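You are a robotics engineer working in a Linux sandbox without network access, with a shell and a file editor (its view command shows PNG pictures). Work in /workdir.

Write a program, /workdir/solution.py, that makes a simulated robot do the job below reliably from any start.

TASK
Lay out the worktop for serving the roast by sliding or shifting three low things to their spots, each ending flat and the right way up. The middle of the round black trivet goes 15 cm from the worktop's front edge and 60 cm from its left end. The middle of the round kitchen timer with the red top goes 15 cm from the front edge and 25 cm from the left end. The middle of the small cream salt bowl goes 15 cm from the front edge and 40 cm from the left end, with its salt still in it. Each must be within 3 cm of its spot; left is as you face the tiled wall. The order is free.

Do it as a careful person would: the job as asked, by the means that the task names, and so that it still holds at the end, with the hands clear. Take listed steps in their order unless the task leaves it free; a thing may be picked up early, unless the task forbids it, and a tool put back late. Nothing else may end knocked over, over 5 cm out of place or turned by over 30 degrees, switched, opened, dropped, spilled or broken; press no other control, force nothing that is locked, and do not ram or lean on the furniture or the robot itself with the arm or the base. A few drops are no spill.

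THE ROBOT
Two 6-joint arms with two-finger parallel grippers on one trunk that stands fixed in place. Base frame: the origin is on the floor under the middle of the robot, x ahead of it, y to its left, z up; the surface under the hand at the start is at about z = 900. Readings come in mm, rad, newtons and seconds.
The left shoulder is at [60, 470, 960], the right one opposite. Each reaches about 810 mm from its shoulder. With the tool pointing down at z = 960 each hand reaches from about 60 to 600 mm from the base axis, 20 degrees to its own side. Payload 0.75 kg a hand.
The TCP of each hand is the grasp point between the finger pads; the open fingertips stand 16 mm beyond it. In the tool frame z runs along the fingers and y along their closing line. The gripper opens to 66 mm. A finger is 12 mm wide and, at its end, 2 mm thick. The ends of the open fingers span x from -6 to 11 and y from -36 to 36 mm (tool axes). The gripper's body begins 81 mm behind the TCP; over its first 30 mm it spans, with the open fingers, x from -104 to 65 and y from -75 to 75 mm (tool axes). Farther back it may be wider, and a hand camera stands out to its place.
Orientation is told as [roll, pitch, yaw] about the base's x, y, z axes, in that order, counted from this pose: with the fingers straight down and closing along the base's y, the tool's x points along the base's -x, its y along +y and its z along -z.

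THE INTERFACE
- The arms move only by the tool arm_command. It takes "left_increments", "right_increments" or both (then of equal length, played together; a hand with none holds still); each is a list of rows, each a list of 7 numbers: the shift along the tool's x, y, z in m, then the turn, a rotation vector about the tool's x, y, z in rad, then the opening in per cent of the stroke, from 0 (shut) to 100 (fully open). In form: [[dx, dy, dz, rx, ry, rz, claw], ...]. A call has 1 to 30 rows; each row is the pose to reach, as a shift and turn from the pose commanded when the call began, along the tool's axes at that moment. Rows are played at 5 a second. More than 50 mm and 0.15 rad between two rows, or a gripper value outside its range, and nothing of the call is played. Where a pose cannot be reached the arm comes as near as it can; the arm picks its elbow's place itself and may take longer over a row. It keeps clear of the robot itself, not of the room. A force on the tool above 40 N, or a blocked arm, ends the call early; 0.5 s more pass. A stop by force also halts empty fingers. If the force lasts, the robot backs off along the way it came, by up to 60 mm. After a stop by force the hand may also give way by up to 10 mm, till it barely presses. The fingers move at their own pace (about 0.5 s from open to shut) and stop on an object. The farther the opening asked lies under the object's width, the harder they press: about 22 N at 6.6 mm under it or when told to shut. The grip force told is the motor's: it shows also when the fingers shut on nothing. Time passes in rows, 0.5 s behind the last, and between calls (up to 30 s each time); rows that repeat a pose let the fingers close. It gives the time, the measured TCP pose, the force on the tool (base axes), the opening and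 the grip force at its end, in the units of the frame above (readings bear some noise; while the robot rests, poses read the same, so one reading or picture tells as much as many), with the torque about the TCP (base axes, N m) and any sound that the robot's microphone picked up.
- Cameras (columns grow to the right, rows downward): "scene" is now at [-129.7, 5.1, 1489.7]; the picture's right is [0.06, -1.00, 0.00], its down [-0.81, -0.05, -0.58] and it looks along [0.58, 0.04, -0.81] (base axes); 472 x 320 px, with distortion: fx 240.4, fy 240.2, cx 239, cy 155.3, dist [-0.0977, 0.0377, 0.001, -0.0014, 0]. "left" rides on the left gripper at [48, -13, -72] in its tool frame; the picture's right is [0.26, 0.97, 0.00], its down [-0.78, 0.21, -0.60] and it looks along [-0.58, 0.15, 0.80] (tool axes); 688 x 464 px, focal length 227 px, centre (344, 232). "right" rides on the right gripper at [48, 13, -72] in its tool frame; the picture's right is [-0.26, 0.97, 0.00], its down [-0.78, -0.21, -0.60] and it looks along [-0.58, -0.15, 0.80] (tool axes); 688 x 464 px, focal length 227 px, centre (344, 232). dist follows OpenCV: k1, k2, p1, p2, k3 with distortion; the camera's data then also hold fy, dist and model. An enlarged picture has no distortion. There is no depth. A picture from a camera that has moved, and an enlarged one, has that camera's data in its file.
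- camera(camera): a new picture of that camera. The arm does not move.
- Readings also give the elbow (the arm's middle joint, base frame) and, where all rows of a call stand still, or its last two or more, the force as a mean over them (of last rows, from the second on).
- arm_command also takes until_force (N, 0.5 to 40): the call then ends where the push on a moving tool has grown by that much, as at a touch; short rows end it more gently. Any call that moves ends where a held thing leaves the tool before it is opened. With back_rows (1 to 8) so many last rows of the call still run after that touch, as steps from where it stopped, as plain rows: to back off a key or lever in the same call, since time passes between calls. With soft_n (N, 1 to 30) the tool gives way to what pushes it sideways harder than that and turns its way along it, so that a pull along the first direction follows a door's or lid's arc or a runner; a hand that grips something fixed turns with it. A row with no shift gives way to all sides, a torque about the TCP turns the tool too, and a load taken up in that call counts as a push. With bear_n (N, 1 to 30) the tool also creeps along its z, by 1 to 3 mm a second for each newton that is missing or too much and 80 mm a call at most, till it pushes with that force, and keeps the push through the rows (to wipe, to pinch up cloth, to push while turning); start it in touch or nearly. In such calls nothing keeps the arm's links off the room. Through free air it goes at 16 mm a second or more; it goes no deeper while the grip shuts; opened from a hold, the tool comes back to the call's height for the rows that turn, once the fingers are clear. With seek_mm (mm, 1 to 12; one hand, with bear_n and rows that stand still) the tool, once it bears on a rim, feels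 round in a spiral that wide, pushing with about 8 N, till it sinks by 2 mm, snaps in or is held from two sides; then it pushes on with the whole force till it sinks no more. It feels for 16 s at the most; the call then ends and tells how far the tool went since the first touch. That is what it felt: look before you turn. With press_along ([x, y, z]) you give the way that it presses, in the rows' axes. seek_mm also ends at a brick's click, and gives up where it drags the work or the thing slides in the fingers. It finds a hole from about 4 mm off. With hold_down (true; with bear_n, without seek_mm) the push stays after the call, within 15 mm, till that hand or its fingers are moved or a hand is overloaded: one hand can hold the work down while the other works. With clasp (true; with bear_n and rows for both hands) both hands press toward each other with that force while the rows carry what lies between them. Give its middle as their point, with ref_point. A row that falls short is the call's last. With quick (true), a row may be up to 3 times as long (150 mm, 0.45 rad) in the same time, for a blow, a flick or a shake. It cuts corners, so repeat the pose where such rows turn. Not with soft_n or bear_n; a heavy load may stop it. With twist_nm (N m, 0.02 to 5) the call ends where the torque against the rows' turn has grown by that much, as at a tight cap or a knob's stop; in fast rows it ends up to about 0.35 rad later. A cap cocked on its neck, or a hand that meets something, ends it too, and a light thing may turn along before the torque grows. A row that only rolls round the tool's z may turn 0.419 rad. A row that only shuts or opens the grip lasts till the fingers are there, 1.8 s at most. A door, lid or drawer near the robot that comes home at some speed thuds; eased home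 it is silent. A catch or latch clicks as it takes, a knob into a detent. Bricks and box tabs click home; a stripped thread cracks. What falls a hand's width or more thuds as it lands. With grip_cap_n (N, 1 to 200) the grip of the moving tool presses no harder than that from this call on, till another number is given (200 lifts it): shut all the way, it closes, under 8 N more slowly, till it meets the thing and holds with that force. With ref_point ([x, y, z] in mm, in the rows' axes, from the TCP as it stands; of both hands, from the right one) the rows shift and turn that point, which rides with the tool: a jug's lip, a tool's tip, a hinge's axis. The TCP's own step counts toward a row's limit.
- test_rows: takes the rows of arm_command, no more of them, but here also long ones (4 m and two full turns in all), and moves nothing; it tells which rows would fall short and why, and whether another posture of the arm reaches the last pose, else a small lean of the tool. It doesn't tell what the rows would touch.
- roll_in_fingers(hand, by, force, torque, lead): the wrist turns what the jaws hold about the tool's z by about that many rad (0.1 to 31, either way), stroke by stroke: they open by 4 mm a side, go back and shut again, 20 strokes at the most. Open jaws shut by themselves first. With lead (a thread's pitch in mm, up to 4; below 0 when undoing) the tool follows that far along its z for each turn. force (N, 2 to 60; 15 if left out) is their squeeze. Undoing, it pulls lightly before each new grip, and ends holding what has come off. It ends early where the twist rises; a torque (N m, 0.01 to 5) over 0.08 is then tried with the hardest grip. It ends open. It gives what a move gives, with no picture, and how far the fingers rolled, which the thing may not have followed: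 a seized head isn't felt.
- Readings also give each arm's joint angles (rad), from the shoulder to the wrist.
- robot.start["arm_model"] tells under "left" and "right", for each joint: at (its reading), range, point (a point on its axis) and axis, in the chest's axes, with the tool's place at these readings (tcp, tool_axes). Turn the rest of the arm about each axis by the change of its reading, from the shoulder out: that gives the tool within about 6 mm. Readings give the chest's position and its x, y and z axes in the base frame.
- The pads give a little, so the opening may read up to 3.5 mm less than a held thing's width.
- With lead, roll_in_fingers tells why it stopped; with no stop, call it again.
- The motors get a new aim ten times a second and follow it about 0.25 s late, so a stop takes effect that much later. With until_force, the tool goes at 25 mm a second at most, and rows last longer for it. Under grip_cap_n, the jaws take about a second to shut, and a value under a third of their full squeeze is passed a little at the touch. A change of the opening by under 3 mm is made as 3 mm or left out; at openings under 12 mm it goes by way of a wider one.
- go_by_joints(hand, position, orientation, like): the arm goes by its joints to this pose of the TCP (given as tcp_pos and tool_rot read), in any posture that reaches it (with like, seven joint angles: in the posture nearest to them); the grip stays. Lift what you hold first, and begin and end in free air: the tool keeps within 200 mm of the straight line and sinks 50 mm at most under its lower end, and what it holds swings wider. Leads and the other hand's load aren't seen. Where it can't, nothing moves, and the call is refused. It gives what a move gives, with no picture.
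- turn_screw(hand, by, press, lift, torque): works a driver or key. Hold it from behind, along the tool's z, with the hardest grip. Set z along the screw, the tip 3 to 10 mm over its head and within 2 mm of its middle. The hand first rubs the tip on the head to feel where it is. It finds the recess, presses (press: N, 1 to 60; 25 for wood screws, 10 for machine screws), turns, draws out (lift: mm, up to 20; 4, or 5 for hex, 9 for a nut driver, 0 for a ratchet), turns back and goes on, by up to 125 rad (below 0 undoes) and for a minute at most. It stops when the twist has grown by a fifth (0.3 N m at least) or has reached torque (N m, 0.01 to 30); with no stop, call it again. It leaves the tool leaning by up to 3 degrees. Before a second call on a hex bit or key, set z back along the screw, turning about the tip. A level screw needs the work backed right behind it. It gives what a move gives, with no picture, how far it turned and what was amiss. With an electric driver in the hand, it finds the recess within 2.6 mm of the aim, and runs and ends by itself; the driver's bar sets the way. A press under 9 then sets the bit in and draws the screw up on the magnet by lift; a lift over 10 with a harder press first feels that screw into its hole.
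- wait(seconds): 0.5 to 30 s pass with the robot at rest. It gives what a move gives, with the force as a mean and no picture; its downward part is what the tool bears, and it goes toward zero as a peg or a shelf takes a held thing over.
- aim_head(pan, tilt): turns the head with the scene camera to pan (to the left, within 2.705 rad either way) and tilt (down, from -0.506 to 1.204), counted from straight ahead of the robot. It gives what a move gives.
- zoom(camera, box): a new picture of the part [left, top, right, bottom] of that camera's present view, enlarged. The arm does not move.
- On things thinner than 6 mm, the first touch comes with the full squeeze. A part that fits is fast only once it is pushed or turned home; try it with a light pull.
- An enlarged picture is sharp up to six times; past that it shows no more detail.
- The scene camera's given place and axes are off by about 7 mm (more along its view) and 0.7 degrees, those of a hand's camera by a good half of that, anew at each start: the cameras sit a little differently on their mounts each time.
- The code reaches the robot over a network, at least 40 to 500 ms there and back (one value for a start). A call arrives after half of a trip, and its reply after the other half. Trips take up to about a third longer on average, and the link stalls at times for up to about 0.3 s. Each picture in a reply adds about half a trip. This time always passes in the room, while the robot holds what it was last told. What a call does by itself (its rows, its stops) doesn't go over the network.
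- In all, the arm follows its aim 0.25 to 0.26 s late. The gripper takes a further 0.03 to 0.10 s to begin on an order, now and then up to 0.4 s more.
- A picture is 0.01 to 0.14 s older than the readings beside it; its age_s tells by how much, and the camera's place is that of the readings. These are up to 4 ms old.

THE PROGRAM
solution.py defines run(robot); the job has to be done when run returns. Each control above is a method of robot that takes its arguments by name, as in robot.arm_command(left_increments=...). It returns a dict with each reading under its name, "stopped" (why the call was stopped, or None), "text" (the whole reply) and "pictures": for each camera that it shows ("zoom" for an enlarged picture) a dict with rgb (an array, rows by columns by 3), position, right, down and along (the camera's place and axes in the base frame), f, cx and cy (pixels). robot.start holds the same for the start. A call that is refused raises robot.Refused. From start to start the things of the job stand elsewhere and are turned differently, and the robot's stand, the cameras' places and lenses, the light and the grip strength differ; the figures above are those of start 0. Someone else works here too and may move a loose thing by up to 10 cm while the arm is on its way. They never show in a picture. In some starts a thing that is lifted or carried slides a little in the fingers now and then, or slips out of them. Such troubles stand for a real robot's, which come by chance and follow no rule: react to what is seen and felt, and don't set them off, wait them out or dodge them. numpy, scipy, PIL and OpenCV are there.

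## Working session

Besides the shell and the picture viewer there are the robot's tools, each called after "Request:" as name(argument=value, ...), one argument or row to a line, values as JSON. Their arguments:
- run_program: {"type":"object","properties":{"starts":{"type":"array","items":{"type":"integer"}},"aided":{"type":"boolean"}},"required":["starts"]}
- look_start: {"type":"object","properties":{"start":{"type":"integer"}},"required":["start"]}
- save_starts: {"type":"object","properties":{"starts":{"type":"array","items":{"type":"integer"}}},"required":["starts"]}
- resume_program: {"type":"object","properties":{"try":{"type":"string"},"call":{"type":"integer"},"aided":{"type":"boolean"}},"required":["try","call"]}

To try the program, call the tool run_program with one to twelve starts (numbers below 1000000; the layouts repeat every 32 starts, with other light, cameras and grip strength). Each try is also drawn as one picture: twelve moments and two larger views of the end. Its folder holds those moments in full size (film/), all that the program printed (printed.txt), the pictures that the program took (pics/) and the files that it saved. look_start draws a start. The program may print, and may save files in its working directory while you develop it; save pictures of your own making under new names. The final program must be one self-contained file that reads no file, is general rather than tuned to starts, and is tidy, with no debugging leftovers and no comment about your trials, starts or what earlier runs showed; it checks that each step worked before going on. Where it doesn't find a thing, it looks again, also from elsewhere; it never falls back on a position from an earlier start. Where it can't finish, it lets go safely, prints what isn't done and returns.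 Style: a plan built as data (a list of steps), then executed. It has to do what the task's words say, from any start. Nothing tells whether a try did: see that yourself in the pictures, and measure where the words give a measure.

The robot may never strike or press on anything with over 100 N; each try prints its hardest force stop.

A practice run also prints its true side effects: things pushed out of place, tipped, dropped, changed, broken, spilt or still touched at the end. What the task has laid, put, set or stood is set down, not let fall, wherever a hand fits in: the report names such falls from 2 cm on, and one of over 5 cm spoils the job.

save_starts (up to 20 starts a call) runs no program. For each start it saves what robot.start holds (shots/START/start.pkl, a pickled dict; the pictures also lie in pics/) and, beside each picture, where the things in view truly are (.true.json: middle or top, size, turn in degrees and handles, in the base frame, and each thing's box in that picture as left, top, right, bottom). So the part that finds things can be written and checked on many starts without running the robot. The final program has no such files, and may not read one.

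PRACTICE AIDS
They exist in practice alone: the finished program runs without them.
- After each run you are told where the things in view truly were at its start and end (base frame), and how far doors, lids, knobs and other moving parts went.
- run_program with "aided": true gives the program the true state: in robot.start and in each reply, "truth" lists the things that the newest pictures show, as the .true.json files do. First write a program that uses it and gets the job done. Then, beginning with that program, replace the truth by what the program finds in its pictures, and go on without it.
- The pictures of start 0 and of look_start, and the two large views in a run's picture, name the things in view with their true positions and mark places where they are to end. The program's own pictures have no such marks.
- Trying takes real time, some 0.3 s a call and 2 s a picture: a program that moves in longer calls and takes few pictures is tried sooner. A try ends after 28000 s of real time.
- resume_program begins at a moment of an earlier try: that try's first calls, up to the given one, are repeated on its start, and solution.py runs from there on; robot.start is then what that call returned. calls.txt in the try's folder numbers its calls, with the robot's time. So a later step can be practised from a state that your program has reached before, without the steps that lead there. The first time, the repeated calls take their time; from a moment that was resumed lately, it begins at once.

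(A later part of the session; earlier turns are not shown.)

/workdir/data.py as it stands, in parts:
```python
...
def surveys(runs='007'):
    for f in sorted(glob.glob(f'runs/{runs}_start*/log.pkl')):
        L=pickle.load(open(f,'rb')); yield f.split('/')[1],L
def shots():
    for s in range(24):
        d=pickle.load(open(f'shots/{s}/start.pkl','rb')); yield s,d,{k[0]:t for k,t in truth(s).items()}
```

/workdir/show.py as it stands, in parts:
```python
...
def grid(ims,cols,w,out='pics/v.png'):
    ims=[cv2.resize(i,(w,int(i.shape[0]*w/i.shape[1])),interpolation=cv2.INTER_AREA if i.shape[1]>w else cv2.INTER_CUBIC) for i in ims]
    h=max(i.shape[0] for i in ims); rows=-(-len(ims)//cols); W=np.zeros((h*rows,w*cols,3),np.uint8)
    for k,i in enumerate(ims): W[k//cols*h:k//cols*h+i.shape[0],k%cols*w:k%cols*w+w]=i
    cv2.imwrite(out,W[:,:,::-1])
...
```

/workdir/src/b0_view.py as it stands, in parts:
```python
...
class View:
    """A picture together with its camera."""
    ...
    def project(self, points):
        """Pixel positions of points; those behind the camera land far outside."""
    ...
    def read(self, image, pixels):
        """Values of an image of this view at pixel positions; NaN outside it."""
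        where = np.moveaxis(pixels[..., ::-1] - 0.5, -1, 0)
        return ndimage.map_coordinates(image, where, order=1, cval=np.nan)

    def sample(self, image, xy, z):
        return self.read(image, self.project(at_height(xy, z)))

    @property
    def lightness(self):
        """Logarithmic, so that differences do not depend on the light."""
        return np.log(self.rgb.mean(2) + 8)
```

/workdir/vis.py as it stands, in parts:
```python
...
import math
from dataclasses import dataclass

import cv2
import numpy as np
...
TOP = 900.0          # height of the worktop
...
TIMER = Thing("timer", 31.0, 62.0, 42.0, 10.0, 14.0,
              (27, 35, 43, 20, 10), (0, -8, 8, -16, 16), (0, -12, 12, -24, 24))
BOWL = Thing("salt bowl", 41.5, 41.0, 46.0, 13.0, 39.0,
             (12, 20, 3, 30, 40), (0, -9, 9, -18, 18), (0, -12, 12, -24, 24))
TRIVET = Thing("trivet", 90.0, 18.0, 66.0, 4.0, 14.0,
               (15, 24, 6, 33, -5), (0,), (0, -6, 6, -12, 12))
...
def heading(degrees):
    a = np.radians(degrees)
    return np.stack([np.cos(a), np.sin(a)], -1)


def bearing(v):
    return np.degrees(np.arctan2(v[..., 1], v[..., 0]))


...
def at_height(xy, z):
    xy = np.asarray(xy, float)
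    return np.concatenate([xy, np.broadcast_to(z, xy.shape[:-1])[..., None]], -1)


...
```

View /workdir/pics/v.png

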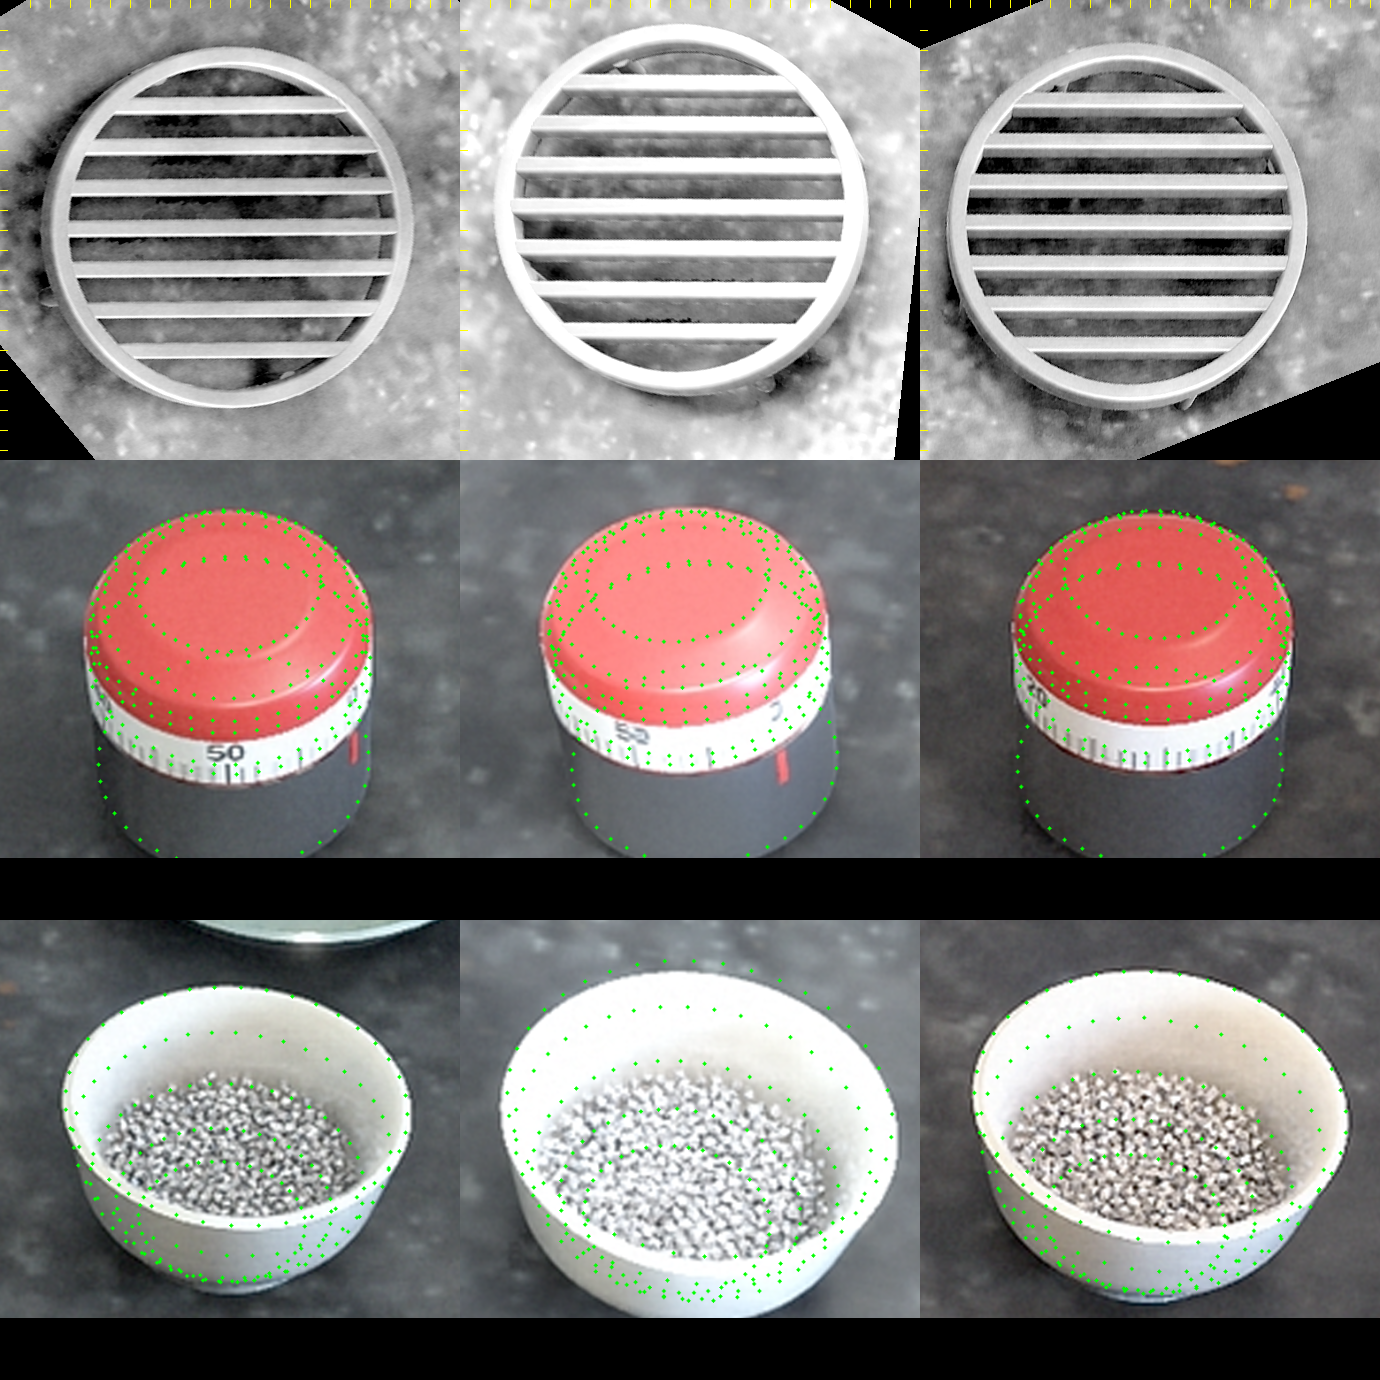

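```bash
cd /workdir; python3 - <<'E'
s=open('src/b0_view.py').read()
s=s.replace('''    @property
    def lightness(self):
        """Logarithmic, so that differences do not depend on the light."""
        return np.log(self.rgb.mean(2) + 8)
''','''    @cached_property
    def lightness(self):
        """Logarithmic, so that differences do not depend on the light."""
        return np.log(self.rgb.mean(2) + 8)

    @cached_property
    def whiteness(self):
        return np.log(self.rgb.min(2) + 25)

    @cached_property
    def redness(self):
        return 4 * (self.rgb[..., 0] - self.rgb[..., 1:].max(2)) / (self.rgb.sum(2) + 60)
''')
open('src/b0_view.py','w').write(s)
s=open('src/a_head.py').read()
s=s.replace("from dataclasses import dataclass\n","from dataclasses import dataclass\nfrom functools import cached_property\n")
open('src/a_head.py','w').write(s)
E
cat > src/b1_find.py <<'E'
def lattice(*ranges):
    """All combinations of the given values, one to a row."""
    return np.stack(np.meshgrid(*ranges, indexing="ij"), -1).reshape(-1, len(ranges))


def climb(score, start, steps, rounds=3):
    """Improve parameters on ever finer lattices.  Returns them with their score."""
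    moves = lattice(*[np.arange(-2, 3) * step if step else [0.0] for step in steps])
    for _ in range(rounds):
        for _ in range(4):
            values = score(start + moves)
            k = values.argmax()
            start = start + moves[k]
            if not moves[k].any():
                break
        moves = moves / 2.5
    return start, values[k]


# The coloured part of the timer and of the bowl, as circles: (radius, height).
PROFILES = {TIMER: ((30, 45), (30, 50), (28, 54), (20, 59)),
            BOWL: ((23, 0), (31, 7), (37, 18), (41.5, 40))}
OUTWARD = heading(np.arange(0, 360, 9))


def outline_match(view, thing, feet, spread):
    """How much of the thing's outline shows, if it stood with its foot at these points."""
    image = view.redness if thing is TIMER else view.whiteness
    shape = np.vstack([at_height(r * OUTWARD, float(z)) for r, z in PROFILES[thing]])
    values = []
    for some in np.array_split(feet, 1 + len(feet) // 500):
        pixels = view.project(some[:, None] + shape)
        edge = np.take_along_axis(pixels, (pixels @ OUTWARD.T).argmax(1)[..., None], 1)
        width = np.maximum(spread * np.ptp(edge[..., 0], axis=1), 1.0)[:, None, None] * OUTWARD
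        step = view.read(image, edge - width) - view.read(image, edge + width)
        values.append(np.tanh(np.nan_to_num(step).clip(0) ** 2 / 0.3).mean(1))
    return np.concatenate(values)


def find_by_outline(view, thing, feet, vertical=0.0):
    """The best place for the timer or the bowl among these, with its score."""
    values = outline_match(view, thing, feet, 0.08)
    rough, _ = climb(lambda p: outline_match(view, thing, p, 0.04), feet[values.argmax()], (2, 2, vertical), 1)
    foot, _ = climb(lambda p: outline_match(view, thing, p, 0.012), rough, (1, 1, vertical / 2), 2)
    return foot, outline_match(view, thing, foot[None], 0.04)[0]


BAR_PITCH = 20.4
RING = 86.0  # radius of the middle of the trivet's ring
GRATE = TOP + 16.0


def trivet_ribs():
    """Points along the middle of the trivet's bars and ring, and the way across each."""
    bars = lattice(np.arange(-72, 73, 12.0), np.arange(-3, 4) * BAR_PITCH)
    bars = bars[np.linalg.norm(bars, axis=1) < 76]
    around = heading(np.arange(0, 360, 7.5))
    return np.vstack([bars, RING * around]), np.vstack([np.tile((0.0, 1.0), (len(bars), 1)), around])


def trivet_match(view, poses):
    """How well bars and ring stand out, for rows of (x, y, turn, scale)."""
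    points, across = (p @ (1, 1j) for p in trivet_ribs())
    turn = (np.exp(1j * np.radians(poses[:, 2])) * poses[:, 3])[:, None]
    lines = poses[:, :1] + 1j * poses[:, 1:2] + turn * (points + np.array([-8, 0, 8])[:, None, None] * across)
    before, on, after = view.sample(view.lightness, np.stack([lines.real, lines.imag], -1), GRATE)
    return np.tanh(np.nan_to_num(on - (before + after) / 2) / 0.25).mean(1)


def find_trivet(view, low, high):
    """The best place for the trivet's middle in a rectangle, with its score."""
    cell, reach = 2.0, 50
    xs, ys = (np.arange(a - reach * cell, b + reach * cell, cell) for a, b in zip(low, high))
    flat = view.sample(view.lightness, lattice(xs, ys), GRATE).reshape(len(xs), -1)
    flat = np.nan_to_num(flat, nan=np.nanmedian(flat)).astype(np.float32)
    ribs = np.tanh((flat - cv2.GaussianBlur(flat, (0, 0), 3)) / 0.1)
    near = lattice(*[np.arange(-reach, reach + 1) * cell] * 2).reshape(2 * reach + 1, -1, 2)
    radius = np.linalg.norm(near, axis=2)
    guesses = []
    for turn in range(0, 180, 6):
        bars = np.cos(2 * np.pi * near @ heading(turn + 90) / BAR_PITCH) * (radius < 77)
        ring = 1.5 * np.cos(np.pi * (radius - RING) / 9) * (np.abs(radius - RING) < 9)
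        fit = cv2.matchTemplate(ribs, (bars + ring).astype(np.float32), cv2.TM_CCORR)
        i, j = np.unravel_index(fit.argmax(), fit.shape)
        guesses.append((fit[i, j], xs[i + reach], ys[j + reach], turn, 1.0))
    pose, value = climb(lambda p: trivet_match(view, p), np.array(max(guesses)[1:]), (1.2, 1.2, 1.5, 0), 2)
    return pose, value


E
cat > src/b2_top.py <<'E'
# ---------------------------------------------------------------- the worktop

SLAB = 30.0  # thickness of the worktop


def find_edge(view, z, anchors, along, inward, span, slants):
    """The straight border with dark behind it: (point on it, direction, support).

    It is sought through each of the anchors and at each slant, and then fitted.
    """
    def contrast(points, near, deep):
        outside = view.sample(view.lightness, points - near * inward, z)
        inside = [view.sample(view.lightness, points + d * inward, z) for d in deep]
        return np.nan_to_num(outside - np.max(inside, 0))

    ways = heading(bearing(along) + slants)
    lines = anchors[:, None, None] + ways[:, None] * span[:, None]
    support = np.tanh(contrast(lines, 5, (5, 15, 30)).clip(0) / 0.3).mean(2)
    i, j = np.unravel_index(support.argmax(), support.shape)
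    shifts = np.arange(-7, 7.1, 0.25)
    steps = contrast(lines[i, j][:, None] + shifts[:, None] * inward, 2, (2,))
    good = steps.max(1) > 0.4 * np.percentile(steps.max(1), 70)
    if good.sum() < 8:
        return anchors[i], ways[j], 0.0
    points = (lines[i, j] + shifts[steps.argmax(1), None] * inward)[good]
    line = cv2.fitLine(points.astype(np.float32), cv2.DIST_WELSCH, 1.5, 0.01, 0.001).ravel().astype(float)
    return line[2:], line[:2] * np.sign(line[:2] @ along), support[i, j]


def find_corner(view):
    """The worktop's front left corner and the direction of its front edge, or None."""
    front, leftward, support = find_edge(
        view, TOP - SLAB, lattice(np.arange(170, 420, 3.0), [0.0]), np.array([0.0, 1.0]),
        np.array([1.0, 0.0]), np.arange(-450, 300, 8.0), np.arange(-8, 8.1, 0.4))
    inward = np.array([leftward[1], -leftward[0]])
    anchors = front + 150 * inward + np.arange(150, 850, 3.0)[:, None] * leftward
    end, way, end_support = find_edge(
        view, TOP, anchors, inward, -leftward, np.arange(-135, 110, 4.0), np.arange(-3, 3.1, 0.5))
    side = end + way * (150 - (end - front) @ inward)
    return side - 150 * inward, leftward, support, end_support, bearing(way)-bearing(inward)


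E
cat src/a_head.py src/b0_view.py src/b1_find.py src/b2_top.py > vis.py
cat > ev1.py <<'E'
from vis import *; from data import *; import time
np.set_printoptions(suppress=True,linewidth=200,precision=1)
def items():
    for s,d,T in shots(): yield f's{s}',d['pictures']['scene'],T
    for n,L in surveys():
        e=[e for e in L if e['tag']=='survey' and e['pics']][0]; yield n[-3:],e['pics']['scene'],e['true']
for n,p,T in items():
    t0=time.time(); v=View(p); d=T['herb dish']['centre']; c0=np.array([d[0]-360,d[1]+565])
    c,lw,s1,s2,sq=find_corner(v); inw=np.array([lw[1],-lw[0]]); out=f'{n:4s} c {c-c0} a{bearing(lw)-90:4.1f} sq{sq:4.1f} s{s1:.2f},{s2:.2f}'
    G=c+lattice(np.arange(20,330,6.),np.arange(30,1150,6.))@np.array([inw,-lw])
    for t,nm in ((TIMER,'kitchen timer'),(BOWL,'salt bowl'),(TRIVET,'trivet')):
        p,sc=find_trivet(v,G.min(0),G.max(0)) if t is TRIVET else find_by_outline(v,t,at_height(G,TOP))
        tr=np.array(T[nm]['centre'][:2]); rel=np.array([(p[:2]-c)@inw,(p[:2]-c)@lw])-(tr-c0)
        out+=f' | {rel[0]:3.0f} {rel[1]:3.0f} {sc:.2f}'
    print(out,'%.1fs'%(time.time()-t0))
E
python3 ev1.py
```

```text
s0   c [13.2  0.8] a-0.6 sq 0.0 s0.98,0.94 |   3  -3 0.95 |  -0  -6 0.97 |  -0 -11 0.95 1.0s
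s1   c [-0.3 -0.5] a 0.3 sq-0.2 s0.98,0.97 |   4   1 0.96 |  -1   1 0.97 |  -2  -2 0.97 0.9s
s2   c [13.5  8.4] a 0.3 sq 0.4 s0.98,0.92 |   5   0 0.93 |  -2   0 0.81 |  -3  -2 0.88 0.9s
s3   c [12.2  8.4] a-0.2 sq 0.5 s0.94,0.98 |   7  -5 0.94 |   2 -13 0.95 |   1 -18 0.91 0.9s
s4   c [-6.   2.5] a-0.1 sq-0.2 s0.98,0.96 |   2   6 0.95 |  -6  11 0.98 |  -6  15 0.87 0.9s
s5   c [-3.3 -5.5] a 0.4 sq-0.4 s0.99,0.98 |   4   3 0.81 |  -1   1 0.95 |  -2  -4 0.96 0.9s
s6   c [6.7 4.6] a-0.6 sq-0.5 s0.96,0.98 |   5   0 0.97 |  -2  -2 0.99 |  -4  -1 0.98 0.9s
s7   c [8.  7.5] a-0.3 sq 0.4 s0.98,0.98 |   2  -1 0.94 |  -3   1 0.98 |  -5   3 0.96 0.9s
s8   c [11.7 13.8] a-0.1 sq 0.3 s0.97,0.98 |   3  -2 0.82 |  -1  -5 0.98 |  -2  -5 0.98 0.8s
s9   c [ 9.7 -3.6] a 0.0 sq 0.0 s0.99,0.98 |   9   3 0.94 |   2  -4 0.94 |   2 -14 0.91 0.8s
s10  c [-15.9  10.8] a 0.5 sq-0.2 s0.92,0.98 |   4  -3 0.94 |  -1  -2 0.94 |  -4  -3 0.98 0.9s
s11  c [  8.7 155.7] a-0.1 sq 1.5 s0.98,0.70 |   2 -154 0.94 |  -3 -153 0.96 |  -6 -150 0.94 0.9s
s12  c [14.5 18.9] a-0.2 sq 0.6 s0.98,0.96 |  14 -10 0.73 |   3 -12 0.83 |   4 -23 0.78 0.9s
s13  c [ 14.3 -10.3] a-0.4 sq-1.1 s0.98,0.93 |   2   7 0.95 |  -4   7 0.97 |  -5   8 0.96 0.9s
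s14  c [8.  8.4] a 0.2 sq 0.0 s0.98,0.95 |   6  -4 0.94 |   2  -7 0.86 |  -1 -12 0.95 0.9s
s15  c [  1.2 -10.8] a 0.2 sq-0.5 s0.98,0.91 |   5   8 0.67 |   1   3 0.97 |  -0  -2 0.98 0.9s
s16  c [5.1 4.7] a 0.7 sq 0.3 s0.98,0.92 |   3   1 0.93 |  -1  -2 0.97 |  -1  -2 0.97 0.9s
s17  c [  9.9 -18.6] a-0.4 sq-0.0 s0.98,0.95 |   4  11 0.93 |  -5   9 0.96 |  -5  10 0.93 0.9s
s18  c [  4.  -13.9] a 0.0 sq-0.2 s0.95,0.96 |   1  11 0.94 |  -5  10 0.98 |  -8  15 0.94 0.9s
s19  c [  5.1 -15.4] a-0.7 sq-0.1 s0.99,0.96 |  -1  11 0.95 |  -7  15 0.76 |  -8  21 0.85 0.9s
s20  c [-10.1  -7. ] a 0.0 sq-0.2 s0.96,0.98 |   1   7 0.97 |  -5   9 0.98 |  -6  13 0.96 0.9s
s21  c [  4.6 -13.6] a-0.2 sq-0.1 s0.94,0.97 |   2  11 0.94 |  -4  10 0.97 |  -4  11 0.91 0.9s
s22  c [ -6.3 -11.7] a 0.9 sq-0.2 s0.94,0.98 |   1  12 0.97 |  -3  13 1.00 |  -5  15 0.99 0.9s
s23  c [13.4  2.3] a-0.1 sq 0.5 s0.99,0.93 |   5  -1 0.92 |   0  -3 0.96 |  -2  -8 0.96 0.9s
rt1  c [ 0.  -0.4] a 0.3 sq-0.0 s0.96,0.95 |   4   1 0.96 |  -1   0 0.95 |  -3  -3 0.97 0.9s
t10  c [-13.7   9.7] a 0.4 sq-0.0 s0.93,0.96 |   4  -4 0.93 |  -1  -3 0.94 |  -2  -6 0.98 0.9s
t12  c [11.2 17.3] a-0.3 sq 0.6 s0.98,0.93 |  14  -7 0.91 |   2 -15 0.95 |   2 -20 0.95 0.8s
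t17  c [ 10.4 -16.5] a-0.5 sq 0.1 s0.97,0.94 |   5  11 0.94 |  -5   8 0.96 |  -6   9 0.94 0.9s
rt2  c [12.8  6.9] a 0.4 sq 0.7 s0.97,0.78 |   5  -0 0.94 |   0  -1 0.98 |  -1  -2 0.97 0.9s
rt3  c [12.6  7.7] a-0.3 sq 0.4 s0.93,0.97 |   8  -6 0.95 |   1 -13 0.96 |   2 -18 0.97 0.8s
rt5  c [-1.1 -3.9] a 0.5 sq-0.4 s0.99,0.95 |   5   2 0.92 |  -0  -1 0.93 |  -2  -6 0.95 0.9s
rt8  c [ 9.7 14.2] a-0.1 sq 0.2 s0.95,0.98 |   6  -1 0.94 |  -0  -4 0.99 |  -4  -6 0.98 0.8s
```

```bash
cd /workdir; python3 -c "
from vis import *; from data import *; from show import *
ims=[]
for s,d,T in shots():
    if s not in (6,8,12,14,17,18): continue
    v=View(d['pictures']['scene'])
    X,Y=np.meshgrid(np.arange(300,-400,-2.),np.arange(700,-700,-2.),indexing='ij')
    im=np.nan_to_num(np.stack([v.sample(v.rgb[...,c],np.stack([X,Y],-1),900.) for c in range(3)],-1))
    im=np.ascontiguousarray((255*(im/255)**.7).astype(np.uint8)); im[50::50,::10]=(0,255,0); im[::10,50::50]=(0,255,0)
    ims.append(lab(im,str(s)))
grid(ims,2,700)"
```

```text
(no output)
```

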